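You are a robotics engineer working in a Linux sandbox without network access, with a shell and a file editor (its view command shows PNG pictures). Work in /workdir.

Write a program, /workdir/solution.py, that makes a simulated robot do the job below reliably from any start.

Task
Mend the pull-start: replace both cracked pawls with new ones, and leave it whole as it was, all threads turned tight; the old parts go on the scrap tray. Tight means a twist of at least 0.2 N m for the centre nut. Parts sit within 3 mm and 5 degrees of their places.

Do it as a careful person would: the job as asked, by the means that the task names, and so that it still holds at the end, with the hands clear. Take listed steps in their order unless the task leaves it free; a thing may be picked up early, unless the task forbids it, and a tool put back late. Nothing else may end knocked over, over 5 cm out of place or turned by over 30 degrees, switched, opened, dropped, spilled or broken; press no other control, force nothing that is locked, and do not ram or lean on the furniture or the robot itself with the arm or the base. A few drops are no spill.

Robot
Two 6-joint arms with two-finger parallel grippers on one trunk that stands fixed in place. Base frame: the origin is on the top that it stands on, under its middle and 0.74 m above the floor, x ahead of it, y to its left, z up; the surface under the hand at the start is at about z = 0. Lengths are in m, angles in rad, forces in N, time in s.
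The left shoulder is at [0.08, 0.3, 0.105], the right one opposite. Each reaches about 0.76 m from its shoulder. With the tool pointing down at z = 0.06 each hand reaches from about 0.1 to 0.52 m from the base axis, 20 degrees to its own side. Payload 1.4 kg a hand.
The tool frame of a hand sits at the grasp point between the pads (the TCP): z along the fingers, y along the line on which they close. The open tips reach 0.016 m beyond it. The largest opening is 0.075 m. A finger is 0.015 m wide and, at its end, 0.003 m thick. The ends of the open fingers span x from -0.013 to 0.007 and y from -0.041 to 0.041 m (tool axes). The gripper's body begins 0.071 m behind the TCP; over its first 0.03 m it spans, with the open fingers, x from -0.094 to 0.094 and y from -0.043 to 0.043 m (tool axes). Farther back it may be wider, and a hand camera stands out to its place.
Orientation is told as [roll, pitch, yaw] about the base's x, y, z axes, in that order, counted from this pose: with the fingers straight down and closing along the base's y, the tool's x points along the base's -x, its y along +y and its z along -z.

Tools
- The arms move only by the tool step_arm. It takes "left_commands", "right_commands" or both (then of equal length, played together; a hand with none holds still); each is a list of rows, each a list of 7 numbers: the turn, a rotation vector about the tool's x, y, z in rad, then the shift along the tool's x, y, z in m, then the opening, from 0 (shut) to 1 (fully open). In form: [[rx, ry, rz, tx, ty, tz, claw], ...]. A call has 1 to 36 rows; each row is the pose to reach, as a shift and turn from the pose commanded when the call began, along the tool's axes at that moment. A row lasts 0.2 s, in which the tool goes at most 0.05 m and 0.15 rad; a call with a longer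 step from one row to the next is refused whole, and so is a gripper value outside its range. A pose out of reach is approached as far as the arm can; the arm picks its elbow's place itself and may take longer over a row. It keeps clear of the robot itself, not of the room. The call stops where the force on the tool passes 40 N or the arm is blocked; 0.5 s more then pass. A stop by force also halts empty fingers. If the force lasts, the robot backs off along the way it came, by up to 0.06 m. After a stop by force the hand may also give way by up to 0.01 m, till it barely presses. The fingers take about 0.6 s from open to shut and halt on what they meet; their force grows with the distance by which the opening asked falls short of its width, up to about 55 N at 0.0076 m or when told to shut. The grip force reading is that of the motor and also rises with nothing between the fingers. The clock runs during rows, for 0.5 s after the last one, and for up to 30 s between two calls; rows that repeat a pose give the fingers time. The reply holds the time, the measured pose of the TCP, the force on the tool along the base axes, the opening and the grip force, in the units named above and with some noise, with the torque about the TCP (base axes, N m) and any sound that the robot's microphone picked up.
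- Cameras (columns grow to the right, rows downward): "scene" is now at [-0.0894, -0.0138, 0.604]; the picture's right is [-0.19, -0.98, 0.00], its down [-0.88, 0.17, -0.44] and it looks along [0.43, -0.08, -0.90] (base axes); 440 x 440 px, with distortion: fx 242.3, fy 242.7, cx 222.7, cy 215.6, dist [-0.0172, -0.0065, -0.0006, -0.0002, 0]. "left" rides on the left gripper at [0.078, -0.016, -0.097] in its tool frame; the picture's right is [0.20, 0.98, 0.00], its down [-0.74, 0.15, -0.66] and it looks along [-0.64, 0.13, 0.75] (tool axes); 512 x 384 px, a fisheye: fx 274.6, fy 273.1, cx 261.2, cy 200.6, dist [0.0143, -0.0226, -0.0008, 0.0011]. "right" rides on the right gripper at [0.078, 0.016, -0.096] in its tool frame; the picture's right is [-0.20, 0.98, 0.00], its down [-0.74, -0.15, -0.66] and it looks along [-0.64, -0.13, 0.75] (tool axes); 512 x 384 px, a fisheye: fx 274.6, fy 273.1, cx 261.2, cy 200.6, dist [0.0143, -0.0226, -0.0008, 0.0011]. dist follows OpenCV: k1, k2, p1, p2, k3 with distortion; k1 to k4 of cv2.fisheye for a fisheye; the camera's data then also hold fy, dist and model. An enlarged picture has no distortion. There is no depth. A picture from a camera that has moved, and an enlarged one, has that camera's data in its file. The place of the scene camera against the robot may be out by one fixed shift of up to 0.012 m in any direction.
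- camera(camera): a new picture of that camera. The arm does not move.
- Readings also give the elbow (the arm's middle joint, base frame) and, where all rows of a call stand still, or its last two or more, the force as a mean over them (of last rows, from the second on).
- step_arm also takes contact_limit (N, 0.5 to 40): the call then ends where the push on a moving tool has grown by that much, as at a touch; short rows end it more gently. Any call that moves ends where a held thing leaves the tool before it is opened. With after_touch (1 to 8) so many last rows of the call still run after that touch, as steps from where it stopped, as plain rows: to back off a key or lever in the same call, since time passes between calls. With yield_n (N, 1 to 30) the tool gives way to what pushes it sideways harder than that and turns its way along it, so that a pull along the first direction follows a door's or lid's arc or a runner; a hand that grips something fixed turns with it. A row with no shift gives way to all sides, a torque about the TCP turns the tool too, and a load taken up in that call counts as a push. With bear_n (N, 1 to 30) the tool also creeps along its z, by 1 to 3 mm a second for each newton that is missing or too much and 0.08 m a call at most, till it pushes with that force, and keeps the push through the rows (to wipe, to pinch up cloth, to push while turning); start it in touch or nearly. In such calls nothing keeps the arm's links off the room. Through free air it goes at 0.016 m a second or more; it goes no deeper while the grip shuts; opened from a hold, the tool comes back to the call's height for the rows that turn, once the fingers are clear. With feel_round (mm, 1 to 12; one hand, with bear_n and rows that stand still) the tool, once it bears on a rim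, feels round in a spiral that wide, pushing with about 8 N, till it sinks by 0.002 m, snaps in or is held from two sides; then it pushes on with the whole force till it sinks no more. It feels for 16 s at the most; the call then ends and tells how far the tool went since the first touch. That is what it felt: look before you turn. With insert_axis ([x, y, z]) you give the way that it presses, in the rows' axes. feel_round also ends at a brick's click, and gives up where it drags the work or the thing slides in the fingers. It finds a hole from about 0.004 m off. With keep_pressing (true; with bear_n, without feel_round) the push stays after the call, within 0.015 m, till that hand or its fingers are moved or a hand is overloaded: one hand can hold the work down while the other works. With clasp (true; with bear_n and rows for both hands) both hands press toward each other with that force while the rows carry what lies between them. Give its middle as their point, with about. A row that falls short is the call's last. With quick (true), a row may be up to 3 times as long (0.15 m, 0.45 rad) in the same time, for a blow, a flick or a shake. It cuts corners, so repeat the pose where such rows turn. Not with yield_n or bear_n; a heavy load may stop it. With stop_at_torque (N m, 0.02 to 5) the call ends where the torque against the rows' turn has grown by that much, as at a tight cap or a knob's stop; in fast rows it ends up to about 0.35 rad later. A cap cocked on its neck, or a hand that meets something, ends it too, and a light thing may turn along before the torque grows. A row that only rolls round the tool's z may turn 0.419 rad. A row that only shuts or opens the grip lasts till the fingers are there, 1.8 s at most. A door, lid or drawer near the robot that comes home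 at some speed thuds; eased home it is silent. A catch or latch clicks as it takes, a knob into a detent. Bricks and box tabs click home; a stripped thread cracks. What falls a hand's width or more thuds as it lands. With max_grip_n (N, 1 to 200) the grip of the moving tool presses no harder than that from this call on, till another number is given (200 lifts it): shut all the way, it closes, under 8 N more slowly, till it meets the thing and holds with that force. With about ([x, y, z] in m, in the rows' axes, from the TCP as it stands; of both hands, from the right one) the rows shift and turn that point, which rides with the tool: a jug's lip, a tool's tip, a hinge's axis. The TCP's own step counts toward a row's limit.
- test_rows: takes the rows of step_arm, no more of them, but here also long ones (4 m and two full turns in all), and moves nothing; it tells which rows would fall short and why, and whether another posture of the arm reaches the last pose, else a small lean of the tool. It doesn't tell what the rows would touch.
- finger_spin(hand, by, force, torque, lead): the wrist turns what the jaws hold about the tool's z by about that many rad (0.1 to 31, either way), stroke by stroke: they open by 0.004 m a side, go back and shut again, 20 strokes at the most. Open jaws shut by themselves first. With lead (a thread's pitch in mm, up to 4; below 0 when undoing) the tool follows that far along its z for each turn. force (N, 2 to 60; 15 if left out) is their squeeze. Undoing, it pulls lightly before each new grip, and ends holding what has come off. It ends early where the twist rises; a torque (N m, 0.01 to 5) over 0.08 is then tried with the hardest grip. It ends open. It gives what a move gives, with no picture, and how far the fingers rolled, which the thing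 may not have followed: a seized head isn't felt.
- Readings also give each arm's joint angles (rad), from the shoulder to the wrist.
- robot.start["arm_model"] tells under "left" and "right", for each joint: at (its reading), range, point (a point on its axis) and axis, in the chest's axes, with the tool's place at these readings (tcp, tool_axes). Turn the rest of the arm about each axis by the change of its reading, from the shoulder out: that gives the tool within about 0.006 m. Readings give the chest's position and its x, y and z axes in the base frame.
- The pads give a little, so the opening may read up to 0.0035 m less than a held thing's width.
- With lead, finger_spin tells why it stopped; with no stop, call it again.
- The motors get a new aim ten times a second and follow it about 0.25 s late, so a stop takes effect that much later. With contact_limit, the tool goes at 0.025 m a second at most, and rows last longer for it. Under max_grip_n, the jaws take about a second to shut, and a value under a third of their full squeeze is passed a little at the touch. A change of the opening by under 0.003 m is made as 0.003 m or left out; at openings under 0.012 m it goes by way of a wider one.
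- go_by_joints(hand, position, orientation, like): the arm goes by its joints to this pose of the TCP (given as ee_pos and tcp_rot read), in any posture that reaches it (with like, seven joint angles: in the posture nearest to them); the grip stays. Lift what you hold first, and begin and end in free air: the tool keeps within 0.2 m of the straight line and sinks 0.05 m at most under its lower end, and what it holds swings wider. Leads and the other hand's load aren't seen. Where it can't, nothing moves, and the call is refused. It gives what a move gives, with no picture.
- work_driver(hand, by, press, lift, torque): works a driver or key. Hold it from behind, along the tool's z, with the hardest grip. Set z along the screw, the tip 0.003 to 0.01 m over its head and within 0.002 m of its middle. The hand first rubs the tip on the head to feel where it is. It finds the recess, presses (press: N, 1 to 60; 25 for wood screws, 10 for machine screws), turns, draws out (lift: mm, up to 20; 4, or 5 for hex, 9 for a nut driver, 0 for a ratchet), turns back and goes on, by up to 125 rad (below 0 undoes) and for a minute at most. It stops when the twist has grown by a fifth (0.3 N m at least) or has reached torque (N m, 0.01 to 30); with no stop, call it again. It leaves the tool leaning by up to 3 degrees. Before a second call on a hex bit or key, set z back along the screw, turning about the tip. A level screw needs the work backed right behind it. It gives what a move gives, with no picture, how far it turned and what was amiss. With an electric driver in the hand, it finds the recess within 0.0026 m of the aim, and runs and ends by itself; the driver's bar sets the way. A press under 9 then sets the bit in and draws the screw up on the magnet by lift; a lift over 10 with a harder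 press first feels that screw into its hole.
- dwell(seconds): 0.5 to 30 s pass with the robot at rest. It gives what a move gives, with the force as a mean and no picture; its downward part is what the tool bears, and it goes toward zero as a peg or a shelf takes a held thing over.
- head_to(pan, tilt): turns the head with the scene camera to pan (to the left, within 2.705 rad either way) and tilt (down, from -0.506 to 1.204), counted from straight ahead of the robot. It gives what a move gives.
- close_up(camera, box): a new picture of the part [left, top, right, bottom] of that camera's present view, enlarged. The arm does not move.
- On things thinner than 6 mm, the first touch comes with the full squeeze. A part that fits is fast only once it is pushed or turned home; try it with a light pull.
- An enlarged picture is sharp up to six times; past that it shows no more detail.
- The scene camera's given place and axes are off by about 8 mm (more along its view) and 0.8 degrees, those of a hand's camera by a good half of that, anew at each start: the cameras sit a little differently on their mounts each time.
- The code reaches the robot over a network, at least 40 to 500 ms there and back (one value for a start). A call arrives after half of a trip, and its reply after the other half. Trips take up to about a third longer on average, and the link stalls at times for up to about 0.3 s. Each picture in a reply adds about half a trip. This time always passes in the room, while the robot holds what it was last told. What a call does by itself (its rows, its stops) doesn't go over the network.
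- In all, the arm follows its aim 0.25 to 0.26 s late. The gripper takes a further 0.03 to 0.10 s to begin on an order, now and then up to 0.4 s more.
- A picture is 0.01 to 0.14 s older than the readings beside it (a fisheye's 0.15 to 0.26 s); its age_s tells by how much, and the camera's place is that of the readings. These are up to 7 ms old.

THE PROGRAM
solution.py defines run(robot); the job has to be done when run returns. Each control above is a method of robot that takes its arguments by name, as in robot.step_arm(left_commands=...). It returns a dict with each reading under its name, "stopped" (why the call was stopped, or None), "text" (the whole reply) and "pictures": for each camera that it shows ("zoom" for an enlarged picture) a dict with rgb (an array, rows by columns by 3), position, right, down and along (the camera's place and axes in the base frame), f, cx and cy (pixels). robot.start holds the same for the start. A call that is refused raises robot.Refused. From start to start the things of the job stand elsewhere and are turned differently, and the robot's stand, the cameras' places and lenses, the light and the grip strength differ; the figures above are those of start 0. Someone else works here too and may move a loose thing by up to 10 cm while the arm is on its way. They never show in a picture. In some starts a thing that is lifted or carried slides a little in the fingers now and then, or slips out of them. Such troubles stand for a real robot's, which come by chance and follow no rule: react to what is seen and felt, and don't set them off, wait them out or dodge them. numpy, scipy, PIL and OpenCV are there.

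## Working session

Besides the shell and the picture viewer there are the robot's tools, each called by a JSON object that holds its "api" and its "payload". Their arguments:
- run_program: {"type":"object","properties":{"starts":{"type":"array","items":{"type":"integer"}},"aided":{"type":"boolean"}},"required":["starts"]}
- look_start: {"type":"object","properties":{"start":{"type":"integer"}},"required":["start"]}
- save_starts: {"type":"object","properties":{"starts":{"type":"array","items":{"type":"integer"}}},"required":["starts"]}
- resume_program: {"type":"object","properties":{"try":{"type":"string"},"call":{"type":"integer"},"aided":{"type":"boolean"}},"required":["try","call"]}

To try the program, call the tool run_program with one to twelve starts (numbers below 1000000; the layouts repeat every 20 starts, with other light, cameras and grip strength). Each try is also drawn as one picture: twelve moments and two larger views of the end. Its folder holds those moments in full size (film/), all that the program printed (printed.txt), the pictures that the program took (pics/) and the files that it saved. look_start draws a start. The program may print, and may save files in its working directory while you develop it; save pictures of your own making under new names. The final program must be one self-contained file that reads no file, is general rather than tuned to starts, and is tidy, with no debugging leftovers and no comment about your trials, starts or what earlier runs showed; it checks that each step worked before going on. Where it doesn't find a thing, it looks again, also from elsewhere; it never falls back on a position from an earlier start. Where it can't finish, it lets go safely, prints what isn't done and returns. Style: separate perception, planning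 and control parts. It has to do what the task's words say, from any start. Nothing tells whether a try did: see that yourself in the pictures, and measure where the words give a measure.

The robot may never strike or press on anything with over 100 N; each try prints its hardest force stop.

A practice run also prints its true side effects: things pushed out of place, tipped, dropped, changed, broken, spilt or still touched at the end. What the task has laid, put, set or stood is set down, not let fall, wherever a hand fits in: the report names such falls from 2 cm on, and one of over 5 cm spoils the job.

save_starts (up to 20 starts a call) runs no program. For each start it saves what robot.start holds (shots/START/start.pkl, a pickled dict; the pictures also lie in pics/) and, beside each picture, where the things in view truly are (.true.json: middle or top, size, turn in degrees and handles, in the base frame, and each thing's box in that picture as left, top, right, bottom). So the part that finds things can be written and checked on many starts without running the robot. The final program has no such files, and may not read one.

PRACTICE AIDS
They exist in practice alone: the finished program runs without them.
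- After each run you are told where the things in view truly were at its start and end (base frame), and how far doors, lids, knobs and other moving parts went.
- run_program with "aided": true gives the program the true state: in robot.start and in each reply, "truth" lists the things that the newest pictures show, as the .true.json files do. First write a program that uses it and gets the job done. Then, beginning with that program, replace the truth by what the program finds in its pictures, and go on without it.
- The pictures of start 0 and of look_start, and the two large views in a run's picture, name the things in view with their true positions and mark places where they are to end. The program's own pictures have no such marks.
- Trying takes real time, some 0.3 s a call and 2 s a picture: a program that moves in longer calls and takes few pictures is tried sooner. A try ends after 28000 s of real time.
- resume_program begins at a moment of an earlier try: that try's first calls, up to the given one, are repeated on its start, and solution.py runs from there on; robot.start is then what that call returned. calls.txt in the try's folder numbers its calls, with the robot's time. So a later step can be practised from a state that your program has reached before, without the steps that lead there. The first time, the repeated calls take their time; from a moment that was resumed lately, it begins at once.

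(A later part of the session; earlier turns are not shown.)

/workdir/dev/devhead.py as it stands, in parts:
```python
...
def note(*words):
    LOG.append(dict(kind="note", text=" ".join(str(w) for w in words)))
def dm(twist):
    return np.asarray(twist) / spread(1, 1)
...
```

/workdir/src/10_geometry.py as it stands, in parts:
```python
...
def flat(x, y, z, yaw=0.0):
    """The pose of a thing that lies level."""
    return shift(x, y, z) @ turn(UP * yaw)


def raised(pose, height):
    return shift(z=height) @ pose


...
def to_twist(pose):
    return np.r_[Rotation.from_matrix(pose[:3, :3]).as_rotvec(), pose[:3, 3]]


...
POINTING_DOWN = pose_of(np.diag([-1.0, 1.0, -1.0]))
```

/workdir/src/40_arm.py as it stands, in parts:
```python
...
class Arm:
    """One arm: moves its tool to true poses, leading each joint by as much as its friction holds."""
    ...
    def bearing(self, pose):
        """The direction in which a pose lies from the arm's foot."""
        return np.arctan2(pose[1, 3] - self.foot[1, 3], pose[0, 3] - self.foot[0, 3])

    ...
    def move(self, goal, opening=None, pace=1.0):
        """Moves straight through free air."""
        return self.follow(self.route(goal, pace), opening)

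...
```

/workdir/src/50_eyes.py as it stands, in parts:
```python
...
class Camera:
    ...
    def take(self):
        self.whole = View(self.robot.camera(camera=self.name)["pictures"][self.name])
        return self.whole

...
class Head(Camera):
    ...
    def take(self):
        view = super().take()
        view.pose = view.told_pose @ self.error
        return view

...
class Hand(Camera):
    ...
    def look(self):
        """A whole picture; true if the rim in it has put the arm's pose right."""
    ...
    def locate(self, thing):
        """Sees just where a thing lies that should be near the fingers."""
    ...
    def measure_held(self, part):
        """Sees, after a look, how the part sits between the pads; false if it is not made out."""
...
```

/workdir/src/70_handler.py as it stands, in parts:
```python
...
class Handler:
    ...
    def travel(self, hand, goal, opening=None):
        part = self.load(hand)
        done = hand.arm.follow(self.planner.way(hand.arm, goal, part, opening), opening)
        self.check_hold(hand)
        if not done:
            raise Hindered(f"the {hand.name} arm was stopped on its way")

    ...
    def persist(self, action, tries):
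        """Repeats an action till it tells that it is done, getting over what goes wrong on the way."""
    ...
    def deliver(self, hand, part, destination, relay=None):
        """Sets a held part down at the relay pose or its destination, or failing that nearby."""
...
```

```bash
cd /workdir && cat src/90_job.py dev/build.py dev/env.py dev/mock.py; ls src; cat src/0*.py
```

```text
# ---------------------------------------------------------------------------------------------
# Planning: the steps of the job
# ---------------------------------------------------------------------------------------------

class Job:
    """The steps in the leaflet's order."""

    def __init__(self, robot):
        self.head = Head(robot)
        self.arms = [Arm(robot, side) for side in ("left", "right")]
        self.bench = self.handler = self.turner = None

    def steps(self):
        return [("find the parts", self.take_stock),
                ("undo the centre nut", self.undo_nut),
                ("set the nut aside", lambda: self.set_aside(self.bench.nut)),
                ("take the washer off", lambda: self.set_aside(self.bench.washer)),
                ("take the retainer off", lambda: self.set_aside(self.bench.retainer)),
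                ("scrap the first cracked pawl", lambda: self.scrap(0)),
                ("scrap the second cracked pawl", lambda: self.scrap(1)),
                ("fit the first new pawl", lambda: self.fit(self.bench.new_pawls[0], PAWL_SEATS[1], PIN_TOP)),
                ("fit the second new pawl", lambda: self.fit(self.bench.new_pawls[1], PAWL_SEATS[0], PIN_TOP)),
                ("fit the retainer", lambda: self.fit(self.bench.retainer, RETAINER_SEAT, STUD_TOP)),
                ("fit the washer", lambda: self.fit(self.bench.washer, WASHER_SEAT, STUD_TOP)),
                ("start the nut", lambda: self.fit(self.bench.nut, THREAD_START, STUD_TOP)),
                ("tighten the nut", self.tighten_nut)]

    def take_stock(self):
        for arm in self.arms:
            route = arm.route(raised(arm.pose, 0.075) @ turn([0, -25 * DEG, 0]))
            arm.follow(route + arm.route(parking_pose(arm), since=route[-1]))
        for attempt in range(3):
            if attempt:
                self.head.look_round(attempt)
            pose = self.head.find_housing()
            if pose is None:
                continue
            bench = self.bench = Bench(pose)
            beside = pose @ shift(0, -0.2)
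            trays = list(islice(self.head.find(bench, TRAY, beside, []), 1))
            pawls = list(islice(self.head.find(bench, NEW_PAWL, beside @ shift(-0.1), []), 2))
            if trays and len(pawls) == 2:
                bench.tray, bench.new_pawls = Thing(TRAY, trays[0]), [Thing(NEW_PAWL, pawl) for pawl in pawls]
                self.handler = Handler(self.head, self.arms, bench)
                self.turner = NutTurner(self.handler)
                return
        raise Trouble("the pull-start, the scrap tray and two new pawls are not all to be seen")

    def undo_nut(self):
        self.handler.persist(self.turner.undo, 20)

    def set_aside(self, part):
        self.handler.bring(part, Clearing(self.bench, carry(self.bench.board, (0.02, 0.17, 0))))

    def scrap(self, number):
        self.handler.bring(self.bench.old_pawls[number], TrayFloor(self.bench))

    def fit(self, part, local, post_top):
        self.handler.bring(part, Seat(self.bench, local, post_top))

    def tighten_nut(self):
        self.handler.persist(self.turner.do_up, 24)

    def clear_hands(self):
        """Sets down what is held, lets go and takes the hands away."""
        hand = self.handler and self.handler.at_work
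        if hand:
            part = self.handler.load(hand)
            if part is not None:
                self.handler.set_aside(hand, part)
            hand.arm.set_opening(max(hand.arm.opening, NUT.width + PLAY))
            self.handler.park()


def run(robot):
    job = Job(robot)
    job, first = resumed(job, robot)  # DEV
    steps = job.steps()
    for number, (name, step) in enumerate(steps):
        if skip(job, number, first, name): continue  # DEV
        try:
            step()
        except (Trouble, robot.Refused) as trouble:
            print(f"Could not {name}: {trouble}.")
            print("Not done: " + "; ".join(name for name, _ in steps[number:]) + ".")
            break
    else:
        print("Both pawls are replaced and the nut is tight.")
    try:
        job.clear_hands()
    except (Trouble, robot.Refused) as trouble:
        print(f"Could not take the hands clear: {trouble}.")
"""build.py [experiment.py] | build.py --final"""
import sys,glob,re
def source(dev=True,upto='99'):
    parts=[open(f).read() for f in sorted(glob.glob('/workdir/src/*.py')) if f.split('/')[-1][:2]<=upto]
    if dev: parts.insert(1,open('/workdir/dev/devhead.py').read())
    s=''.join(parts)
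    if not dev: s=''.join(l for l in s.splitlines(True) if not l.rstrip().endswith('# DEV'))
    return s
if __name__=='__main__':
    args=sys.argv[1:]
    if '--final' in args: s=source(False)
    else:
        s=source(); calls=0
        if '--resume' in args:
            i=args.index('--resume'); run,step=args[i+1],int(args[i+2]); del args[i:i+3]
            import pickle
            snap=[e for e in pickle.load(open(f'/workdir/runs/{run}/log.pkl','rb'))['log'] if e['kind']=='snapshot' and e['number']==step][0]
            s=s.replace('    job = Job(robot)\n','    job = None\n')+f"\nRESUME = ({step}, {snap['state']!r})\n"; calls=snap['call']; print('resume',run,'at call',calls)
        s+=''.join('\n\n'+open(f).read() for f in args)
        s+=f"""

_run = run
def run(robot):
    robot = Counting(robot, {calls})
    try:
        _run(robot)
    finally:
        note("== END call", robot.calls, "t", robot.t, time.strftime("%H:%M:%S"))
        dump(robot)
"""
    compile(s,'solution.py','exec'); open('/workdir/solution.py','w').write(s); print(len(s.splitlines()),'lines')
import sys,glob; sys.path.insert(0,'/workdir/dev')
import build
exec(compile(build.source(),'src','exec'))
from mont import mont
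def load(run):
    return pickle.load(open(sorted(glob.glob(f'/workdir/runs/{run}*/log.pkl'))[-1],'rb'))
class Fake:
    def __init__(s,start): s.start=start
def overlay(view,outline,pose,hidden=None,gamma=0.7,scale=1,img=None,col=(255,0,255)):
    if img is None: img=cv2.resize((255*(view.rgb/255)**gamma).astype(np.uint8),None,fx=scale,fy=scale,interpolation=cv2.INTER_CUBIC)
    e=outline.visible(view,pose,hidden)
    for p in view.pixels(e.points,pose): cv2.circle(img,tuple(int(round(v*16)) for v in (p+.5)*scale-.5),10,col,-1,cv2.LINE_AA,4)
    return img
def rectify(view,pose,xs,ys,res=0.1e-3,gamma=0.7,grid=None):
    X,Y=np.meshgrid(np.arange(xs[0],xs[1],res),np.arange(ys[1],ys[0],-res))
    P=view.pixels(np.stack([X,Y,0*X],-1),pose).astype(np.float32)
    img=cv2.remap((255*(view.rgb/255)**gamma).astype(np.uint8),P[...,0],P[...,1],cv2.INTER_CUBIC)
    if grid:
        for gx in np.arange(np.ceil(xs[0]/grid)*grid,xs[1],grid):
            for gy in np.arange(np.ceil(ys[0]/grid)*grid,ys[1],grid):
                cv2.circle(img,(int(round((gx-xs[0])/res)),int(round((ys[1]-gy)/res))),2 if abs(gx)>1e-9 and abs(gy)>1e-9 else 3,(0,255,255),-1)
    return img
def views(run):
    return [(unpack(e['view']),e) for e in load(run)['log'] if e['kind']=='view']
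"""Kinematic stand-in: no pictures, no contact.  Checks planning, row limits and control flow."""
exec(open('/workdir/dev/env.py').read())
import json
class Refused(Exception): pass
class Mock:
    Refused=Refused
    def __init__(s,n):
        s.start=pickle.load(open(f'/workdir/shots/{n}/start.pkl','rb')); s.T=json.load(open(glob.glob(f'/workdir/shots/{n}/pics/*scene*.true.json')[0]))
        s.T=s.T if isinstance(s.T,list) else s.T['things']
        s.arms={k:Arm(Fake(s.start),k) for k in ('left','right')}; s.q={k:a.joints.copy() for k,a in s.arms.items()}; s.w={k:0.075 for k in s.q}; s.t=0; s.low=9; s.job=None; s.strokes=0; s.worst=(9,None)
    def step_arm(s,quick=False,stop_at_torque=None,max_grip_n=None,**cmd):
        (key,rows),=cmd.items(); side=key.split('_')[0]; L=s.arms[side].linkage; p0=L.pose(s.q[side]); prev=p0; stopped=None
        assert 1<=len(rows)<=36
        b=s.job.bench
        for r in rows:
            p=p0@from_twist(np.array(r[:6])); d=to_twist(inverse(prev)@p); k=3 if quick else 1
            if np.linalg.norm(d[:3])>0.15*k or np.linalg.norm(d[3:])>0.05*k or not 0<=r[6]<=1: raise Refused(f'row {dm(d)}')
            q=L.solve(p,s.q[side]); assert q is not None and L.margin(q)>-1e-3,(q,); s.q[side]=q; prev=p; s.t+=0.2
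        s.t+=0.8; w=rows[-1][6]*0.075
        tool=s.job.arms[side=='right'].calibration.pose(s.q[side]); M=0
        if b:
            tip=carry(tool,(0,0,TIP))
            for th in b.things:
                if th.kind.width and np.linalg.norm(carry(th.pose,th.kind.grip)-tip)<0.005 or th.carrier is s.job.arms[side=='right']: w=max(w,th.kind.width-0.001)
            if stop_at_torque and b.nut.pose[2,3]<0.0729: stopped='torque'; s.q[side][5]*=0.3; s.tight=True
            if getattr(s,'tight',0): M=0.5
        s.w[side]=w; out=dict(time_s=s.t,stopped=stopped,text='')
        for k in s.q:
            p=s.arms[k].linkage.pose(s.q[k]); out[k+'_ee_pos']=p[:3,3]; out[k+'_tcp_rot']=Rotation.from_matrix((p@POINTING_DOWN)[:3,:3]).as_euler('xyz')
            out[k+'_joint angles']=np.insert(s.q[k],2,0); out[k+'_grip_width']=s.w[k]; out[k+'_ft_force']=np.zeros(3); out[k+'_moment']=np.array([0,0,M])
        return out
def truth(s,name): return [flat(t['centre'][0],t['centre'][1],t['foot_top_z'][0] if not t['tilt'] else 0.006,t['yaw']*DEG)@turn([0,-t['tilt']*DEG,0]) for t in s.T if name in t['name']]
Head.find_housing=lambda s: flat(*truth(M,'centre nut')[0][:2,3],0)
Head.find=lambda s,bench,kind,near,known: iter(truth(M,'tray' if kind is TRAY else 'white'))
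Hand.look=lambda s: True
Hand.find_fingers=lambda *a: True
Hand.take=Hand.enlarge=lambda *a: None
def _loc(s,t): t.settle(t.pose,None if t.kind is TRAY else s.bench.floor(t.pose[:3,3])[1])
Hand.locate=_loc
Hand.measure_held=lambda s,p: True
NutTurner.measure=lambda s: None
NutTurner.comes_off=lambda s: s.nut.pose[2,3]>0.0795
_init=Job.__init__
def init(s,r): _init(s,r); M.job=s
Job.__init__=init
_ai=Arm.__init__
def ai(s,*a): _ai(s,*a); s.lead*=0.05
Arm.__init__=ai
dump=lambda r:None
for n in map(int,sys.argv[1:]):
    M=Mock(n); LOG.clear(); t=time.process_time(); R=Counting(M); run(R)
    print(n,'sim',round(M.t),'calls',R.calls,'cpu',round(time.process_time()-t),' '.join(''.join(w[0] for w in e['text'].split()[1:2])+e['text'].split('[')[0].split()[-3][0].upper()+e['text'].split('[')[0].split()[-2]+('' if 'True' in e['text'] else '~') for e in LOG if e['kind']=='note' and e['text'].startswith('leg')))
    if len(sys.argv)==2: print('\n'.join(e['text'] for e in LOG if e['kind']=='note' and not e['text'].startswith(('   home','stroke'))))
10_geometry.py
20_view.py
25_outlines.py
30_bench.py
40_arm.py
50_eyes.py
60_planner.py
70_handler.py
80_nut.py
90_job.pycat: 'src/0*.py': No such file or directory
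```

```bash
cd /workdir && cat dev/devhead.py dev/mont.py dev/parts1.py; cat shots/0/pics/*scene*.true.json | head -c 3000; ls shots/0/pics; ls runs/007_start3
```

```text
import pickle, time
np.set_printoptions(precision=2, suppress=True, linewidth=220)
LOG = []
def record(kind, **fields):
    LOG.append(dict(kind=kind, **fields))
def note(*words):
    LOG.append(dict(kind="note", text=" ".join(str(w) for w in words)))
def dm(twist):
    return np.asarray(twist) / spread(1, 1)
def dump(robot):
    pickle.dump(dict(log=LOG, start=dict(robot.start)), open("log.pkl", "wb"))
    open("notes.txt", "w").write("\n".join(e["text"] for e in LOG if e["kind"] == "note") + "\n")
def pack(view):
    return dict(rgb=view.rgb.astype(np.uint8), f=view.focal[0], fy=view.focal[1], cx=view.centre[0] + 0.5, cy=view.centre[1] + 0.5, model=view.model,
                dist=view.dist, right=view.told_pose[:3, 0], down=view.told_pose[:3, 1], along=view.told_pose[:3, 2], position=view.told_pose[:3, 3], pose=view.pose.copy())
def unpack(p):
    view = View(p); view.pose = p["pose"].copy(); return view

import io, base64, zlib
RESUME = None
STOP_AFTER = 99
SKIP = ()
class Counting:
    def __init__(self, robot, calls=0):
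        self._robot, self.calls, self.start, self.Refused, self.t = robot, calls, robot.start, robot.Refused, 0
    def __getattr__(self, name):
        method = getattr(self._robot, name)
        def call(**options):
            self.calls += 1
            try:
                reply = method(**options)
            except self.Refused as e:
                note("REFUSED", name, str(e)[:300]); raise
            self.t = reply.get("time_s", self.t)
            extra = [l for l in reply.get("text", "").split("\n") if l and not l.startswith(("left", "right", "chest", "head", "time"))]
            if name == "step_arm" and (extra or reply.get("stopped")): note("TEXT", self.calls, reply.get("stopped"), extra)
            if "truth" in reply: record("truth", call=self.calls, truth=reply["truth"])
            return reply
        return call
def snapshot(job):
    names = {id(v): k for k, v in globals().items() if isinstance(v, (type, tuple)) and k.isidentifier()}
    class P(pickle.Pickler):
        def persistent_id(self, o):
            if isinstance(o, Counting): return "robot"
            if isinstance(o, View) or (isinstance(o, dict) and "text" in o): return "none"
            if id(o) in names and (isinstance(o, Kind) or isinstance(o, type) and o.__module__ == Kind.__module__): return "g:" + names[id(o)]
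    f = io.BytesIO(); P(f, 2).dump(job); return base64.b85encode(zlib.compress(f.getvalue())).decode()
def restore(text, robot):
    class U(pickle.Unpickler):
        def persistent_load(self, p): return robot if p == "robot" else None if p == "none" else globals()[p[2:]]
    return U(io.BytesIO(zlib.decompress(base64.b85decode(text)))).load()
def resumed(job, robot):
    return (job, 0) if RESUME is None else (restore(RESUME[1], robot), RESUME[0])
def skip(job, number, first, name):
    if number < first or number > STOP_AFTER or number in SKIP: return True
    robot = job.head.robot
    note("== STEP", number, name, "call", robot.calls, "t", robot.t, time.strftime("%H:%M:%S"))
    try: record("snapshot", number=number, call=robot.calls, state=snapshot(job))
    except Exception as e: note("no snapshot", repr(e))
    dump(robot)
    return False
import sys
from PIL import Image, ImageDraw
def mont(fs, cols, out='/tmp/a.png', cell=512, label=True):
    rows=(len(fs)+cols-1)//cols
    im=Image.new('RGB',(cell*cols,cell*rows))
    for i,f in enumerate(fs):
        a=Image.open(f).convert('RGB') if isinstance(f,str) else Image.fromarray(f)
        s=cell/max(a.size)
        a=a.resize((int(a.size[0]*s),int(a.size[1]*s)),Image.LANCZOS)
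        if label and isinstance(f,str): ImageDraw.Draw(a).text((3,3),f.split('/')[-1],fill=(255,255,0))
        im.paste(a,(cell*(i%cols),cell*(i//cols)))
    im.save(out)
if __name__=='__main__':
    mont(sys.argv[3:],int(sys.argv[1]),cell=int(sys.argv[2]))
exec(open('/workdir/dev/env.py').read())
def pairs(run):
    V=views(run); out=[]
    for k in range(1,len(V)):
        if 'joints' not in V[k][1] and 'joints' in V[k-1][1]: out.append((V[k-1][0],V[k][0],V[k-1][1]))
    return out
def housing_in(w,e,guess):
    hid=behind_fingers(w.pose@inverse(e['mount']),e['opening'],w.pose[:3,3])
    best=max((RIM.fit(w,guess@turn([0,0,a*DEG]),spread(3,5),(9,6,4,2.5,1.5),hidden=hid) for a in (-4,0,4)),key=lambda f:f.count)
    return best.pose,hid
{"time_s": 0.0, "things": [{"name": "white pawl", "centre": [0.255, -0.03, 0.017], "size": [0.041, 0.013, 0.012], "yaw": 138.0, "tilt": 0, "foot_top_z": [0.011, 0.023], "box": [201, 190, 211, 202]}, {"name": "white pawl", "centre": [0.175, -0.058, 0.017], "size": [0.041, 0.013, 0.012], "yaw": -99.0, "tilt": 0, "foot_top_z": [0.011, 0.023], "box": [213, 218, 230, 224]}, {"name": "pawl retainer", "centre": [0.265, 0.1, 0.059], "size": [0.064, 0.064, 0.012], "yaw": -90.0, "tilt": 0, "foot_top_z": [0.053, 0.065], "box": [143, 184, 168, 205]}, {"name": "friction washer", "centre": [0.265, 0.1, 0.068], "size": [0.028, 0.027, 0.007], "yaw": -90.0, "tilt": 0, "foot_top_z": [0.065, 0.072], "box": [149, 189, 160, 196]}, {"name": "centre nut", "centre": [0.265, 0.1, 0.079], "size": [0.028, 0.027, 0.014], "yaw": -90.0, "tilt": 0, "foot_top_z": [0.072, 0.086], "box": [147, 183, 159, 195]}, {"name": "cracked pawl", "centre": [0.236, 0.086, 0.047], "size": [0.041, 0.013, 0.012], "yaw": -105.0, "tilt": 0, "foot_top_z": [0.041, 0.053], "box": [155, 202,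 170, 208]}, {"name": "cracked pawl", "centre": [0.294, 0.114, 0.047], "size": [0.041, 0.013, 0.012], "yaw": 75.0, "tilt": 0, "foot_top_z": [0.041, 0.053]}, {"name": "scrap tray", "centre": [0.405, -0.101, 0.024], "size": [0.12, 0.09, 0.026], "yaw": -102.0, "tilt": 0, "foot_top_z": [0.011, 0.037], "box": [201, 135, 242, 164]}, {"name": "blue t-shirt", "centre": [0.326, -0.417, 0.05], "corners": [[0.208, -0.463, 0.013], [0.413, -0.503, 0.071], [0.428, -0.321, 0.019], [0.231, -0.336, 0.009]], "top_z": 0.145, "own_corners": [[0.369, -0.318, 0.006], [0.35, -0.35, 0.005], [0.286, -0.32, 0.034], [0.301, -0.32, 0.008]], "lies_open": 0.12, "neck": [0.305, -0.475, 0.082], "box": [294, 110, 339, 187]}, {"name": "washing basket", "centre": [0.32, -0.42, 0.045], "size": [0.3, 0.23, 0.09], "yaw": 0.0, "tilt": 0, "foot_top_z": [0.0, 0.09], "box": [280, 102, 401, 208]}, {"name": "pull-start job board", "centre": [0.3, 0.1, 0.005], "size": [0.72, 0.31, 0.01], "yaw": -90.0, "tilt": 0, "foot_top_z": [0.0, 0.011], "box": [18, 134, 297, 270]}, {"name": "pull-start", "centre": [0.291, 0.1, 0.046], "size": [0.162, 0.204, 0.071], "yaw": -90.0, "tilt": 0, "foot_top_z": [0.011, 0.082], "box": [127, 160, 190, 225]}, {"name": "pull-start leaflet", "centre": [0.576, 0.096, 0.133], "size": [0.42, 0.193, 0.265], "yaw": -89.0, "tilt": 0, "foot_top_z": [0.0, 0.265], "box": [38, 18, 221, 156]}]}000_left.json
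000_left.png
000_left.true.json
000_right.json
000_right.png
000_right.true.json
000_scene.json
000_scene.png
000_scene.true.json
calls.txt
film
film.png
log.pkl
notes.txt
pics
printed.txt
solution.py
```

View /workdir/start0/pics/000_scene.png

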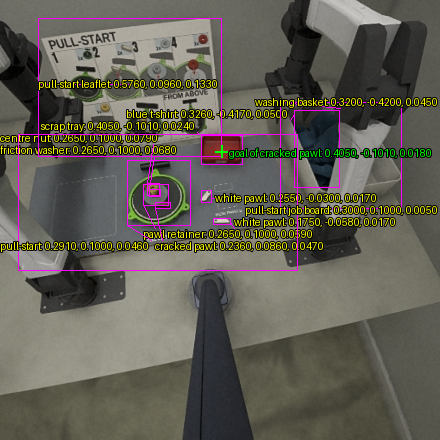

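```bash
cd /workdir && (timeout 570 python3 dev/mock.py 0 1 2 3 4 6 7 8 9 10 > /tmp/m1.txt 2>&1 & timeout 570 python3 dev/mock.py 11 12 13 14 15 16 17 18 19 > /tmp/m2.txt 2>&1; wait; cat /tmp/m1.txt /tmp/m2.txt | tail -60)
```

```text
Both pawls are replaced and the nut is tight.
0 sim 480 calls 185 cpu 14 wL0.26 rL0.29 cR0.15 cL0.18~ cR0.27 nL0.2~ nL0.2 nL0.28 rL0.29 wL0.26 nL0.23
Both pawls are replaced and the nut is tight.
1 sim 457 calls 177 cpu 13 wL0.26 rL0.29 cR0.15 cL0.13 nL0.16 nR0.27~ nL0.25 rL0.29 wL0.26 nL0.23
Both pawls are replaced and the nut is tight.
2 sim 424 calls 164 cpu 12 wL0.27 rL0.3 cL0.21 cL0.16 nL0.26 nL0.21 rL0.3 wL0.27 nL0.23
Both pawls are replaced and the nut is tight.
3 sim 466 calls 180 cpu 17 wL0.23 rL0.23 cR0.15 cR0.12 nR0.15~ nL0.15 nR0.27~ nL0.25 rL0.23 wL0.23 nL0.23
Both pawls are replaced and the nut is tight.
4 sim 464 calls 180 cpu 16 wL0.23 rL0.23 cR0.15 cR0.12 nL0.15~ nL0.15 nR0.27~ nL0.25 rL0.23 wL0.23 nL0.23
Both pawls are replaced and the nut is tight.
6 sim 494 calls 187 cpu 14 wL0.26 rL0.29 cR0.15 cL0.13 nR0.2~ nL0.2 nR0.25~ nL0.26 rL0.29 wL0.26 nL0.23
Both pawls are replaced and the nut is tight.
7 sim 434 calls 170 cpu 12 wL0.26 rL0.29 cL0.18 cL0.15 nL0.2~ nL0.2 nL0.27 rL0.29 wL0.26 nL0.23
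Both pawls are replaced and the nut is tight.
8 sim 428 calls 170 cpu 12 wL0.26 rL0.29 cL0.19 cL0.15 nL0.2~ nL0.2 nL0.27 rL0.29 wL0.26 nL0.23
Both pawls are replaced and the nut is tight.
9 sim 511 calls 190 cpu 15 wL0.23 rL0.27 cR0.15 cL0.23~ cR0.23 nR0.26~ nL0.25 nR0.26~ nL0.26 rL0.27 wL0.23 nL0.23
Both pawls are replaced and the nut is tight.
10 sim 450 calls 176 cpu 12 wL0.26 rL0.29 cR0.15 cL0.13 nL0.2~ nL0.2 nL0.22 rL0.29 wL0.26 nL0.23
Both pawls are replaced and the nut is tight.
11 sim 463 calls 177 cpu 13 wL0.26 rL0.29 cR0.15 cL0.18~ cR0.26 nL0.18 nL0.22 rL0.29 wL0.26 nL0.23
Both pawls are replaced and the nut is tight.
12 sim 507 calls 193 cpu 17 wL0.25 rL0.28 cR0.15 cL0.24~ cR0.26 nR0.26~ nL0.26 nR0.26~ nL0.26 rL0.28 wL0.25 nL0.23
Both pawls are replaced and the nut is tight.
13 sim 435 calls 168 cpu 12 wL0.25 rL0.29 cR0.15 cL0.13 nL0.18 nL0.22 rL0.29 wL0.25 nL0.23
Both pawls are replaced and the nut is tight.
14 sim 434 calls 168 cpu 12 wL0.26 rL0.29 cR0.15 cL0.13 nL0.18 nL0.22 rL0.29 wL0.26 nL0.23
Both pawls are replaced and the nut is tight.
15 sim 419 calls 163 cpu 11 wL0.26 rL0.29 cL0.22 cL0.15 nL0.18 nL0.28 rL0.29 wL0.26 nL0.23
Both pawls are replaced and the nut is tight.
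16 sim 461 calls 178 cpu 12 wL0.26 rL0.29 cR0.15 cL0.13 nL0.2 nR0.21~ nL0.25 rL0.29 wL0.26 nL0.23
Both pawls are replaced and the nut is tight.
17 sim 468 calls 180 cpu 16 wL0.23 rL0.23 cR0.15 cR0.12 nL0.15~ nL0.15 nR0.27~ nL0.25 rL0.23 wL0.23 nL0.23
Both pawls are replaced and the nut is tight.
18 sim 433 calls 166 cpu 11 wL0.27 rL0.3 cL0.22 cL0.16 nL0.2 nL0.27 rL0.3 wL0.27 nL0.23
Both pawls are replaced and the nut is tight.
19 sim 435 calls 168 cpu 11 wL0.26 rL0.29 cR0.15 cL0.13 nL0.18 nL0.28 rL0.29 wL0.26 nL0.23
```

```bash
cd /workdir && mkdir -p exp && cat > exp/relay.py <<'EOF'
T0 = time.time()
_play = Arm.play
def play(self, *a, **k):
    if time.time() - T0 > 1100: raise SystemExit
    return _play(self, *a, **k)
Arm.play = play
class Once(Clearing):
    done = False
    def holds(self, part): return self.done
def relay(job, n):
    h, part = job.handler, job.bench.new_pawls[n]
    dest = Once(job.bench, (job.bench.board[0, 3] - 0.03, -0.03, 0))
    def act():
        leg = h.planner.leg(part, dest, h.at_work)
        note("leg", part.kind.name, leg.hand.name, round(leg.ease, 2), leg.final, dm(to_twist(leg.grip @ POINTING_DOWN))[:3], dm(to_twist(leg.stop))[2:])
        if not h.take(leg.hand, part, leg.grip): return False
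        leg.hand.arm.move(raised(leg.hand.arm.pose, 0.03))
        leg.hand.look(); leg.hand.measure_held(part)
        h.deliver(leg.hand, part, dest, leg.stop)
        return True
    h.persist(act, 4)
def tray(job):
    h = job.handler; hand = h.hands[1]; h.use(hand)
    t = job.bench.tray.pose
    h.travel(hand, flat(*t[:2, 3], 0.075, hand.arm.bearing(t)) @ POINTING_DOWN)
    hand.locate(job.bench.tray)
Job.steps = lambda job: [("stock", job.take_stock), ("r0", lambda: relay(job, 0)), ("r1", lambda: relay(job, 1)), ("tray", lambda: tray(job))]
_run0 = run
def run(robot):
    try: _run0(robot)
    except SystemExit: print("time")
EOF
python3 dev/build.py exp/relay.py
```

```text
1944 lines
```

{"api": "run_program", "payload": {"starts": [2,4,9,15,7,0], "aided": true}}

```text
start 2: the program ran to its end; ended at 123 s after 71 calls; force stops 1, the hardest at 40 N; side effects: none; picture: runs/008_start2/film.png
truly, at the start (base frame, m): white pawl middle [0.16, -0.026, 0.017], turned -49.0 degrees; white pawl middle [0.166, -0.073, 0.017], turned 176.0 degrees; pawl retainer middle [0.265, 0.15, 0.059], turned -90.0 degrees; friction washer middle [0.265, 0.15, 0.068], turned -90.0 degrees; centre nut middle [0.265, 0.15, 0.079], turned -90.0 degrees; cracked pawl middle [0.236, 0.136, 0.047], turned -105.0 degrees; cracked pawl middle [0.294, 0.164, 0.047], turned 75.0 degrees; scrap tray middle [0.382, -0.046, 0.024], turned 45.0 degrees; blue t-shirt middle [0.326, -0.367, 0.05], its own corners (two of the hem, then the upper outer ends) [[0.369, -0.268, 0.006], [0.35, -0.3, 0.005], [0.286, -0.27, 0.035], [0.301, -0.27, 0.008]], the middle of its top edge [0.304, -0.426, 0.082], 12% lying open; washing basket middle [0.32, -0.37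, 0.045], turned 0.0 degrees; pull-start job board middle [0.3, 0.15, 0.005], turned -90.0 degrees; pull-start middle [0.291, 0.15, 0.046], turned -90.0 degrees; pull-start leaflet middle [0.584, 0.147, 0.133], turned -92.0 degrees
truly, at the end (base frame, m): white pawl middle [0.241, -0.028, 0.017], turned 0.0 degrees; white pawl middle [0.234, -0.075, 0.017], turned -178.0 degrees; pawl retainer middle [0.265, 0.15, 0.059], turned -90.0 degrees; friction washer middle [0.265, 0.15, 0.068], turned -90.0 degrees; centre nut middle [0.265, 0.15, 0.079], turned -90.0 degrees; cracked pawl middle [0.236, 0.136, 0.047], turned -105.0 degrees; cracked pawl middle [0.294, 0.164, 0.047], turned 75.0 degrees; scrap tray middle [0.382, -0.046, 0.024], turned 45.0 degrees; blue t-shirt middle [0.326, -0.367, 0.05], its own corners (two of the hem, then the upper outer ends) [[0.369, -0.268, 0.006], [0.35, -0.3, 0.005], [0.286, -0.27, 0.034], [0.301, -0.27, 0.008]], the middle of its top edge [0.304, -0.425, 0.082], 12% lying open; washing basket middle [0.32, -0.37, 0.045], turned 0.0 degrees; pull-start middle [0.291, 0.15, 0.046], turned -90.0 degrees; pull-start job board middle [0.3, 0.15, 0.005], turned -90.0 degrees; pull-start leaflet middle [0.584, 0.147, 0.133], turned -92.0 degrees
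Both pawls are replaced and the nut is tight.

start 4: the program ran to its end; ended at 10 s after 8 calls; force stops 0; side effects: none; picture: runs/008_start4/film.png
truly, at the start (base frame, m): white pawl middle [0.184, -0.156, 0.012], turned -42.0 degrees; white pawl middle [0.25, -0.149, 0.017], turned 24.0 degrees; pawl retainer middle [0.315, 0.05, 0.059], turned -90.0 degrees; centre nut middle [0.315, 0.05, 0.079], turned -90.0 degrees; cracked pawl middle [0.286, 0.036, 0.047], turned -105.0 degrees; cracked pawl middle [0.344, 0.064, 0.047], turned 75.0 degrees; scrap tray middle [0.425, -0.155, 0.024], turned -90.0 degrees; blue t-shirt middle [0.376, -0.467, 0.05], its own corners (two of the hem, then the upper outer ends) [[0.419, -0.368, 0.006], [0.4, -0.4, 0.005], [0.336, -0.37, 0.034], [0.351, -0.37, 0.008]], the middle of its top edge [0.355, -0.525, 0.082], 12% lying open; washing basket middle [0.37, -0.47, 0.045], turned 0.0 degrees; pull-start middle [0.341, 0.05, 0.046], turned -90.0 degrees; pull-start job board middle [0.35, 0.05, 0.005], turned -90.0 degrees; pull-start leaflet middle [0.628, 0.088, 0.133], turned -92.0 degrees
truly, at the end (base frame, m): white pawl middle [0.184, -0.156, 0.012], turned -42.0 degrees; white pawl middle [0.25, -0.149, 0.017], turned 24.0 degrees; pawl retainer middle [0.315, 0.05, 0.059], turned -90.0 degrees; centre nut middle [0.315, 0.05, 0.079], turned -90.0 degrees; cracked pawl middle [0.286, 0.036, 0.047], turned -105.0 degrees; cracked pawl middle [0.344, 0.064, 0.047], turned 75.0 degrees; scrap tray middle [0.425, -0.155, 0.024], turned -90.0 degrees; blue t-shirt middle [0.376, -0.467, 0.05], its own corners (two of the hem, then the upper outer ends) [[0.419, -0.368, 0.006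], [0.4, -0.4, 0.005], [0.336, -0.37, 0.034], [0.351, -0.37, 0.008]], the middle of its top edge [0.355, -0.525, 0.082], 12% lying open; washing basket middle [0.37, -0.47, 0.045], turned 0.0 degrees; pull-start middle [0.341, 0.05, 0.046], turned -90.0 degrees; pull-start job board middle [0.35, 0.05, 0.005], turned -90.0 degrees; pull-start leaflet middle [0.628, 0.088, 0.133], turned -92.0 degrees
Could not r0: no hand has room and reach for the new pawl.
Not done: r0; r1; tray.

start 9: the program ran to its end; ended at 82 s after 56 calls; force stops 0; side effects: none; picture: runs/008_start9/film.png
truly, at the start (base frame, m): white pawl middle [0.299, -0.076, 0.017], turned -77.0 degrees; white pawl middle [0.184, -0.105, 0.013], turned -2.0 degrees; pawl retainer middle [0.315, 0.1, 0.059], turned -90.0 degrees; friction washer middle [0.315, 0.1, 0.068], turned -90.0 degrees; centre nut middle [0.315, 0.1, 0.079], turned -90.0 degrees; cracked pawl middle [0.286, 0.086, 0.047], turned -105.0 degrees; cracked pawl middle [0.344, 0.114, 0.047], turned 75.0 degrees; scrap tray middle [0.461, -0.087, 0.024], turned -95.0 degrees; blue t-shirt middle [0.376, -0.417, 0.05], its own corners (two of the hem, then the upper outer ends) [[0.419, -0.318, 0.006], [0.4, -0.35, 0.005], [0.336, -0.32, 0.034], [0.351, -0.32, 0.008]], the middle of its top edge [0.355, -0.475, 0.082], 12% lying open; washing basket middle [0.37, -0.42, 0.045], turned 0.0 degrees; pull-start middle [0.341, 0.1, 0.046], turned -90.0 degrees; pull-start job board middle [0.35, 0.1, 0.005], turned -90.0 degrees; pull-start leaflet middle [0.63, 0.1, 0.133], turned -90.0 degrees
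truly, at the end (base frame, m): white pawl middle [0.323, -0.035, 0.017], turned 180.0 degrees; white pawl middle [0.247, -0.035, 0.017], turned 0.0 degrees; pawl retainer middle [0.315, 0.1, 0.059], turned -90.0 degrees; friction washer middle [0.315, 0.1, 0.068], turned -90.0 degrees; centre nut middle [0.315, 0.1, 0.079], turned -90.0 degrees; cracked pawl middle [0.286, 0.086, 0.047], turned -105.0 degrees; cracked pawl middle [0.344, 0.114, 0.047], turned 75.0 degrees; scrap tray middle [0.461, -0.087, 0.024], turned -95.0 degrees; blue t-shirt middle [0.376, -0.417, 0.05], its own corners (two of the hem, then the upper outer ends) [[0.419, -0.318, 0.006], [0.4, -0.35, 0.005], [0.336, -0.32, 0.034], [0.351, -0.32, 0.008]], the middle of its top edge [0.355, -0.475, 0.082], 12% lying open; washing basket middle [0.37, -0.42, 0.045], turned 0.0 degrees; pull-start middle [0.341, 0.1, 0.046], turned -90.0 degrees; pull-start job board middle [0.35, 0.1, 0.005], turned -90.0 degrees; pull-start leaflet middle [0.63, 0.1, 0.133], turned -90.0 degrees
Could not tray: the right arm cannot reach a place.
Not done: tray.

start 15: the program ran to its end; ended at 86 s after 63 calls; force stops 0; side effects: none; picture: runs/008_start15/film.png
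truly, at the start (base frame, m): white pawl middle [0.207, -0.126, 0.017], turned -168.0 degrees; white pawl middle [0.121, -0.033, 0.006], turned -63.0 degrees; pawl retainer middle [0.265, 0.1, 0.059], turned -90.0 degrees; friction washer middle [0.265, 0.1, 0.068], turned -90.0 degrees; centre nut middle [0.265, 0.1, 0.079], turned -90.0 degrees; cracked pawl middle [0.236, 0.086, 0.047], turned -105.0 degrees; cracked pawl middle [0.294, 0.114, 0.047], turned 75.0 degrees; scrap tray middle [0.325, -0.104, 0.024], turned 152.0 degrees; blue t-shirt middle [0.326, -0.417, 0.05], its own corners (two of the hem, then the upper outer ends) [[0.369, -0.318, 0.006], [0.35, -0.35, 0.005], [0.286, -0.32, 0.034], [0.301, -0.32, 0.008]], the middle of its top edge [0.305, -0.475, 0.082], 12% lying open; washing basket middle [0.32, -0.42, 0.045], turned 0.0 degrees; pull-start job board middle [0.3, 0.1, 0.005], turned -90.0 degrees; pull-start middle [0.291, 0.1, 0.046], turned -90.0 degrees; pull-start leaflet middle [0.576, 0.114, 0.133], turned -89.0 degrees
truly, at the end (base frame, m): white pawl middle [0.242, -0.035, 0.017], turned 180.0 degrees; white pawl middle [0.213, -0.078, 0.017], turned -120.0 degrees; pawl retainer middle [0.265, 0.1, 0.059], turned -90.0 degrees; friction washer middle [0.265, 0.1, 0.068], turned -90.0 degrees; centre nut middle [0.265, 0.1, 0.079], turned -90.0 degrees; cracked pawl middle [0.236, 0.086, 0.047], turned -105.0 degrees; cracked pawl middle [0.294, 0.114, 0.047], turned 75.0 degrees; scrap tray middle [0.325, -0.104, 0.024], turned 152.0 degrees; blue t-shirt middle [0.326, -0.417, 0.05], its own corners (two of the hem, then the upper outer ends) [[0.369, -0.318, 0.006], [0.35, -0.35, 0.005], [0.286, -0.32, 0.034],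 [0.301, -0.32, 0.008]], the middle of its top edge [0.305, -0.475, 0.082], 12% lying open; washing basket middle [0.32, -0.42, 0.045], turned 0.0 degrees; pull-start middle [0.291, 0.1, 0.046], turned -90.0 degrees; pull-start job board middle [0.3, 0.1, 0.005], turned -90.0 degrees; pull-start leaflet middle [0.576, 0.114, 0.133], turned -89.0 degrees
Both pawls are replaced and the nut is tight.

start 7: the program ran to its end; ended at 95 s after 75 calls; force stops 0; side effects: none; picture: runs/008_start7/film.png
truly, at the start (base frame, m): white pawl middle [0.132, -0.112, 0.012], turned 172.0 degrees; white pawl middle [0.179, -0.073, 0.017], turned 10.0 degrees; pawl retainer middle [0.265, 0.1, 0.059], turned -90.0 degrees; friction washer middle [0.265, 0.1, 0.068], turned -90.0 degrees; centre nut middle [0.265, 0.1, 0.079], turned -90.0 degrees; cracked pawl middle [0.236, 0.086, 0.047], turned -105.0 degrees; cracked pawl middle [0.294, 0.114, 0.047], turned 75.0 degrees; scrap tray middle [0.356, -0.103, 0.024], turned -66.0 degrees; blue t-shirt middle [0.326, -0.417, 0.05], its own corners (two of the hem, then the upper outer ends) [[0.369, -0.318, 0.006], [0.35, -0.35, 0.005], [0.286, -0.32, 0.034], [0.301, -0.32, 0.008]], the middle of its top edge [0.305, -0.475, 0.082], 12% lying open; washing basket middle [0.32, -0.42, 0.045], turned 0.0 degrees; pull-start job board middle [0.3, 0.1, 0.005], turned -90.0 degrees; pull-start middle [0.291, 0.1, 0.046], turned -90.0 degrees; pull-start leaflet middle [0.578, 0.094, 0.133], turned -93.0 degrees
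truly, at the end (base frame, m): white pawl middle [0.182, -0.127, 0.017], turned -151.0 degrees; white pawl middle [0.229, -0.05, 0.017], turned -1.0 degrees; pawl retainer middle [0.265, 0.1, 0.059], turned -90.0 degrees; friction washer middle [0.265, 0.1, 0.068], turned -90.0 degrees; centre nut middle [0.265, 0.1, 0.079], turned -90.0 degrees; cracked pawl middle [0.236, 0.086, 0.047], turned -105.0 degrees; scrap tray middle [0.356, -0.103, 0.024], turned -66.0 degrees; blue t-shirt middle [0.326, -0.417, 0.05], its own corners (two of the hem, then the upper outer ends) [[0.369, -0.318, 0.006], [0.35, -0.35, 0.005], [0.286, -0.32, 0.034], [0.301, -0.32, 0.008]], the middle of its top edge [0.305, -0.475, 0.082], 12% lying open; washing basket middle [0.32, -0.42, 0.045], turned 0.0 degrees; pull-start middle [0.291, 0.1, 0.046], turned -90.0 degrees; pull-start job board middle [0.3, 0.1, 0.005], turned -90.0 degrees; pull-start leaflet middle [0.578, 0.094, 0.133], turned -93.0 degrees
Could not tray: a thing is not to be seen.
Not done: tray.

start 0: the program ran to its end; ended at 99 s after 86 calls; force stops 0; side effects: none; picture: runs/008_start0/film.png
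truly, at the start (base frame, m): white pawl middle [0.255, -0.03, 0.017], turned 138.0 degrees; white pawl middle [0.175, -0.058, 0.017], turned -99.0 degrees; pawl retainer middle [0.265, 0.1, 0.059], turned -90.0 degrees; friction washer middle [0.265, 0.1, 0.068], turned -90.0 degrees; centre nut middle [0.265, 0.1, 0.079], turned -90.0 degrees; cracked pawl middle [0.236, 0.086, 0.047], turned -105.0 degrees; cracked pawl middle [0.294, 0.114, 0.047], turned 75.0 degrees; scrap tray middle [0.405, -0.101, 0.024], turned -102.0 degrees; blue t-shirt middle [0.326, -0.417, 0.05], its own corners (two of the hem, then the upper outer ends) [[0.369, -0.318, 0.006], [0.35, -0.35, 0.005], [0.286, -0.32, 0.034], [0.301, -0.32, 0.008]], the middle of its top edge [0.305, -0.475, 0.082], 12% lying open; washing basket middle [0.32, -0.42, 0.045], turned 0.0 degrees; pull-start job board middle [0.3, 0.1, 0.005], turned -90.0 degrees; pull-start middle [0.291, 0.1, 0.046], turned -90.0 degrees; pull-start leaflet middle [0.576, 0.096, 0.133], turned -89.0 degrees
truly, at the end (base frame, m): white pawl middle [0.287, -0.037, 0.017], turned 0.0 degrees; white pawl middle [0.212, -0.05, 0.017], turned -180.0 degrees; pawl retainer middle [0.265, 0.1, 0.059], turned -90.0 degrees; friction washer middle [0.265, 0.1, 0.068], turned -90.0 degrees; centre nut middle [0.265, 0.1, 0.079], turned -90.0 degrees; cracked pawl middle [0.236, 0.086, 0.047], turned -105.0 degrees; cracked pawl middle [0.294, 0.114, 0.047], turned 75.0 degrees; scrap tray middle [0.405, -0.101, 0.024], turned -102.0 degrees; blue t-shirt middle [0.326, -0.417, 0.05], its own corners (two of the hem, then the upper outer ends) [[0.369, -0.318, 0.006], [0.35, -0.35, 0.005], [0.286, -0.32, 0.034], [0.301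, -0.32, 0.008]], the middle of its top edge [0.305, -0.475, 0.082], 12% lying open; washing basket middle [0.32, -0.42, 0.045], turned 0.0 degrees; pull-start middle [0.291, 0.1, 0.046], turned -90.0 degrees; pull-start job board middle [0.3, 0.1, 0.005], turned -90.0 degrees; pull-start leaflet middle [0.576, 0.096, 0.133], turned -89.0 degrees
Both pawls are replaced and the nut is tight.
```

```bash
cd /workdir; for s in 2 4 9; do echo "--- $s"; cat runs/008_start$s/notes.txt | cut -c1-220; done
```

```text
--- 2
== STEP 0 stock call 0 t 0 12:15:00
head scrap tray [  1.51   0.83  44.99 383.3  -44.04   3.88] 1.0
head new pawl [  0.01  -0.54 -48.71 153.53 -23.99  11.51] 0.95
head new pawl [  0.18   5.85 176.28 159.87 -72.29  10.37] 0.74
== STEP 1 r0 call 8 t 5.8 12:16:18
leg new pawl left 0.27 True [0. 0. 0.] [  0.   233.77 -27.41  11.  ]
fingers left [ 0.08  0.11  0.21 -1.37  6.87  1.19] 0.96
fingers left [ 0.01  0.   -0.28 -0.2   0.12  0.07] 0.87
rim left 52.6 102 0.74 [-2.69 -1.59 -1.84  7.21 -3.2  -7.49]
rim left 13.3 216 0.99 [-0.21 -0.38 -0.46  5.44 -1.39  2.12]
rim left 7.5 216 0.99 [-0.36 -0.36  0.06  1.94 -0.45 -0.75]
rim left 4.3 228 1.0 [-0.08 -0.2   0.05 -0.22  1.2   0.29]
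rim left 4.0 65 0.94 [ 0.15  0.44  0.11  0.3  -1.35 -0.7 ]
locate new pawl [-0.05  0.06 -0.39 -1.34 -0.61  1.13] 1.0
   home 0 [-0.01 -0.09  0.03 -0.66 -0.37  0.9 ]
grip new pawl 12.0 [-0.04  0.01  0.03 -0.35  0.02  0.81]
rim left 3.1 67 0.96 [ 0.07  0.24  0.11  0.37 -0.83 -1.08]
held new pawl 1 [ 0.29 -0.41 -0.24  0.02 -0.17  0.13] 1.0
down new pawl 2.3 [-1.8  2.9  0.9]
rim left 3.2 56 0.59 [ 0.9  -0.07  0.39  0.18  0.73 -1.76]
locate new pawl [ 2.16  6.45  0.59  7.42  2.69 -9.33] 0.75
== STEP 2 r1 call 34 t 56.1 12:17:42
leg new pawl right 0.26 True [  0.   0. 180.] [180.   234.   -72.41  11.  ]
fingers right [ 0.01  0.13 -0.    0.96 -1.69 -3.79] 0.87
fingers right [ 0.04  0.13  0.11  0.04  0.24 -0.39] 0.8
rim right 54.7 117 0.75 [-2.35  1.16  3.46 12.43  4.26 -8.05]
rim right 6.5 104 0.76 [-0.21  0.57 -0.16  1.49  1.9   1.68]
rim right 3.2 43 0.51 [ 0.55  0.28 -0.06  0.54  0.94 -1.07]
rim right 4.7 114 0.76 [-0.    0.42  0.58  2.02  2.09 -0.84]
rim right 6.6 23 1.0 [-0.3   0.12  0.08  0.47 -1.41  6.51]
locate new pawl [-5.59 -1.02 -0.26 -7.53 -0.4  -4.21] 0.92
TEXT 51 stopped in row 4 (right hand): the force on the tool passed its limit at 40 N (the readings are from after the stop); the commanded pose is now the measured one ['stops so far: 1, the hardest at 40 N', 'stopped i
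TEXT 52 None ['stops so far: 1, the hardest at 40 N']
TEXT 53 None ['stops so far: 1, the hardest at 40 N']
TEXT 54 None ['stops so far: 1, the hardest at 40 N']
TEXT 55 None ['stops so far: 1, the hardest at 40 N']
TEXT 56 None ['stops so far: 1, the hardest at 40 N']
   home 4 [ 0.19 -0.01  0.05 -0.8   0.32  5.4 ]
TEXT 57 None ['stops so far: 1, the hardest at 40 N']
grip new pawl 12.4 [ 0.21  0.06  0.09 -0.59  0.51  5.4 ]
TEXT 58 None ['stops so far: 1, the hardest at 40 N']
rim right 6.6 27 1.0 [-0.2   0.18  0.19 -0.24 -2.48  5.53]
held new pawl 8 [-1.72 -5.94 -1.83  3.89  0.68  1.08] 0.75
TEXT 61 None ['stops so far: 1, the hardest at 40 N']
TEXT 62 None ['stops so far: 1, the hardest at 40 N']
down new pawl -0.1 [0.6 0.1 2.4]
TEXT 63 None ['stops so far: 1, the hardest at 40 N']
TEXT 64 None ['stops so far: 1, the hardest at 40 N']
rim right 5.1 36 0.92 [-0.2   0.36  0.01 -1.92  0.51  4.1 ]
locate new pawl [ 0.52  0.2   2.05  7.67 -0.62  4.3 ] 0.99
== STEP 3 tray call 66 t 110.9 12:19:32
TEXT 67 None ['stops so far: 1, the hardest at 40 N']
rim right 7.0 44 1.0 [ 0.14 -0.53  0.12 -2.41 -1.28 -4.35]
locate scrap tray [-2.39  1.16 -0.08 -6.67  6.43  3.78] 1.0
TEXT 70 None ['stops so far: 1, the hardest at 40 N']
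TEXT 71 None ['stops so far: 1, the hardest at 40 N']
== END call 71 t 122.8 12:19:47
--- 4
== STEP 0 stock call 0 t 0 12:14:52
head scrap tray [  -1.95    0.99  -91.45  425.95 -161.86    5.8 ] 0.98
head new pawl [   2.32   -0.71  -41.01  181.65 -159.77   -0.51] 1.0
head new pawl [  -0.49   -0.18   23.68  245.31 -151.39   10.8 ] 0.84
== STEP 1 r0 call 8 t 5.7 12:15:05
== END call 8 t 5.7 12:15:10
--- 9
== STEP 0 stock call 0 t 0 12:14:51
head scrap tray [  2.28   2.28  84.8  470.41 -87.52  10.25] 0.98
head new pawl [ -10.19  -22.63   -3.74  193.82 -107.96    7.38] 1.0
head new pawl [  0.54  -0.53 -76.89 307.33 -76.67  10.4 ] 0.8
== STEP 1 r0 call 8 t 5.6 12:15:04
leg new pawl right 0.26 True [0. 0. 0.] [  0.   252.42 -35.32  11.  ]
fingers right [-0.11  0.09 -0.07  0.61 -2.45  0.02] 0.89
fingers right [-0.05  0.08  0.14 -0.03  0.13 -0.23] 0.75
fingers right [-0.16  0.15  0.03 -0.01 -0.01 -0.09] 0.91
fingers right [ 0.03  0.09  0.11 -0.05  0.12 -0.13] 0.82
rim right 55.3 109 0.69 [ 0.41 -2.05  4.31 -6.58  0.29 -6.57]
rim right 7.7 140 0.93 [-0.1   0.69 -0.16  2.78  3.49  0.95]
rim right 3.2 62 0.67 [ 0.32  0.1  -0.02  0.11  0.29 -0.44]
rim right 3.6 129 0.87 [-0.2   0.5   0.06 -0.65 -1.39  1.05]
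rim right 5.8 21 1.0 [-0.48 -0.14  0.17  3.33 -1.89  2.96]
locate new pawl [3.59 4.68 0.17 0.87 1.17 2.87] 0.97
   home 0 [-0.   -0.01 -0.11 -0.24 -0.02 -0.02]
grip new pawl 12.2 [ 0.02 -0.   -0.19  0.17  0.16 -0.01]
rim right 5.9 20 1.0 [-0.47 -0.12  0.11  2.39 -2.49  2.81]
held new pawl 8 [ 0.45 -2.74 -0.37 -0.34  0.36  1.37] 0.84
down new pawl 3.7 [-1.2 -2.3  0.2]
rim right 4.7 47 1.0 [-0.25 -0.38  0.35  1.51 -1.68 -0.04]
locate new pawl [-3.57  0.34  0.02  1.33 -1.65 -1.42] 0.91
== STEP 2 r1 call 39 t 49.8 12:16:27
leg new pawl right 0.28 True [  0.   0. 180.] [180.   327.42 -35.19  11.  ]
rim right 3.3 0 0.0 [0. 0. 0. 0. 0. 0.]
locate new pawl [-0.43  0.11  0.25  0.61 -1.78  3.52] 1.0
   home 1 [-0.02  0.01 -0.46 -0.78 -0.08 -0.28]
grip new pawl 12.2 [ 0.08  0.   -0.37 -0.33 -0.57  0.  ]
rim right 3.3 0 0.0 [0. 0. 0. 0. 0. 0.]
held new pawl 1 [ 0.46 -0.42 -0.62 -1.36 -0.19  0.19] 0.96
down new pawl 3.1 [1.  1.3 0.2]
rim right 4.3 103 0.83 [ 0.34 -0.2   0.05 -0.37 -0.73 -1.09]
locate new pawl [ 4.35 -0.36  0.05 -1.03  2.09  0.56] 0.9
== STEP 3 tray call 54 t 75.2 12:17:12
== END call 56 t 82.0 12:17:18
```

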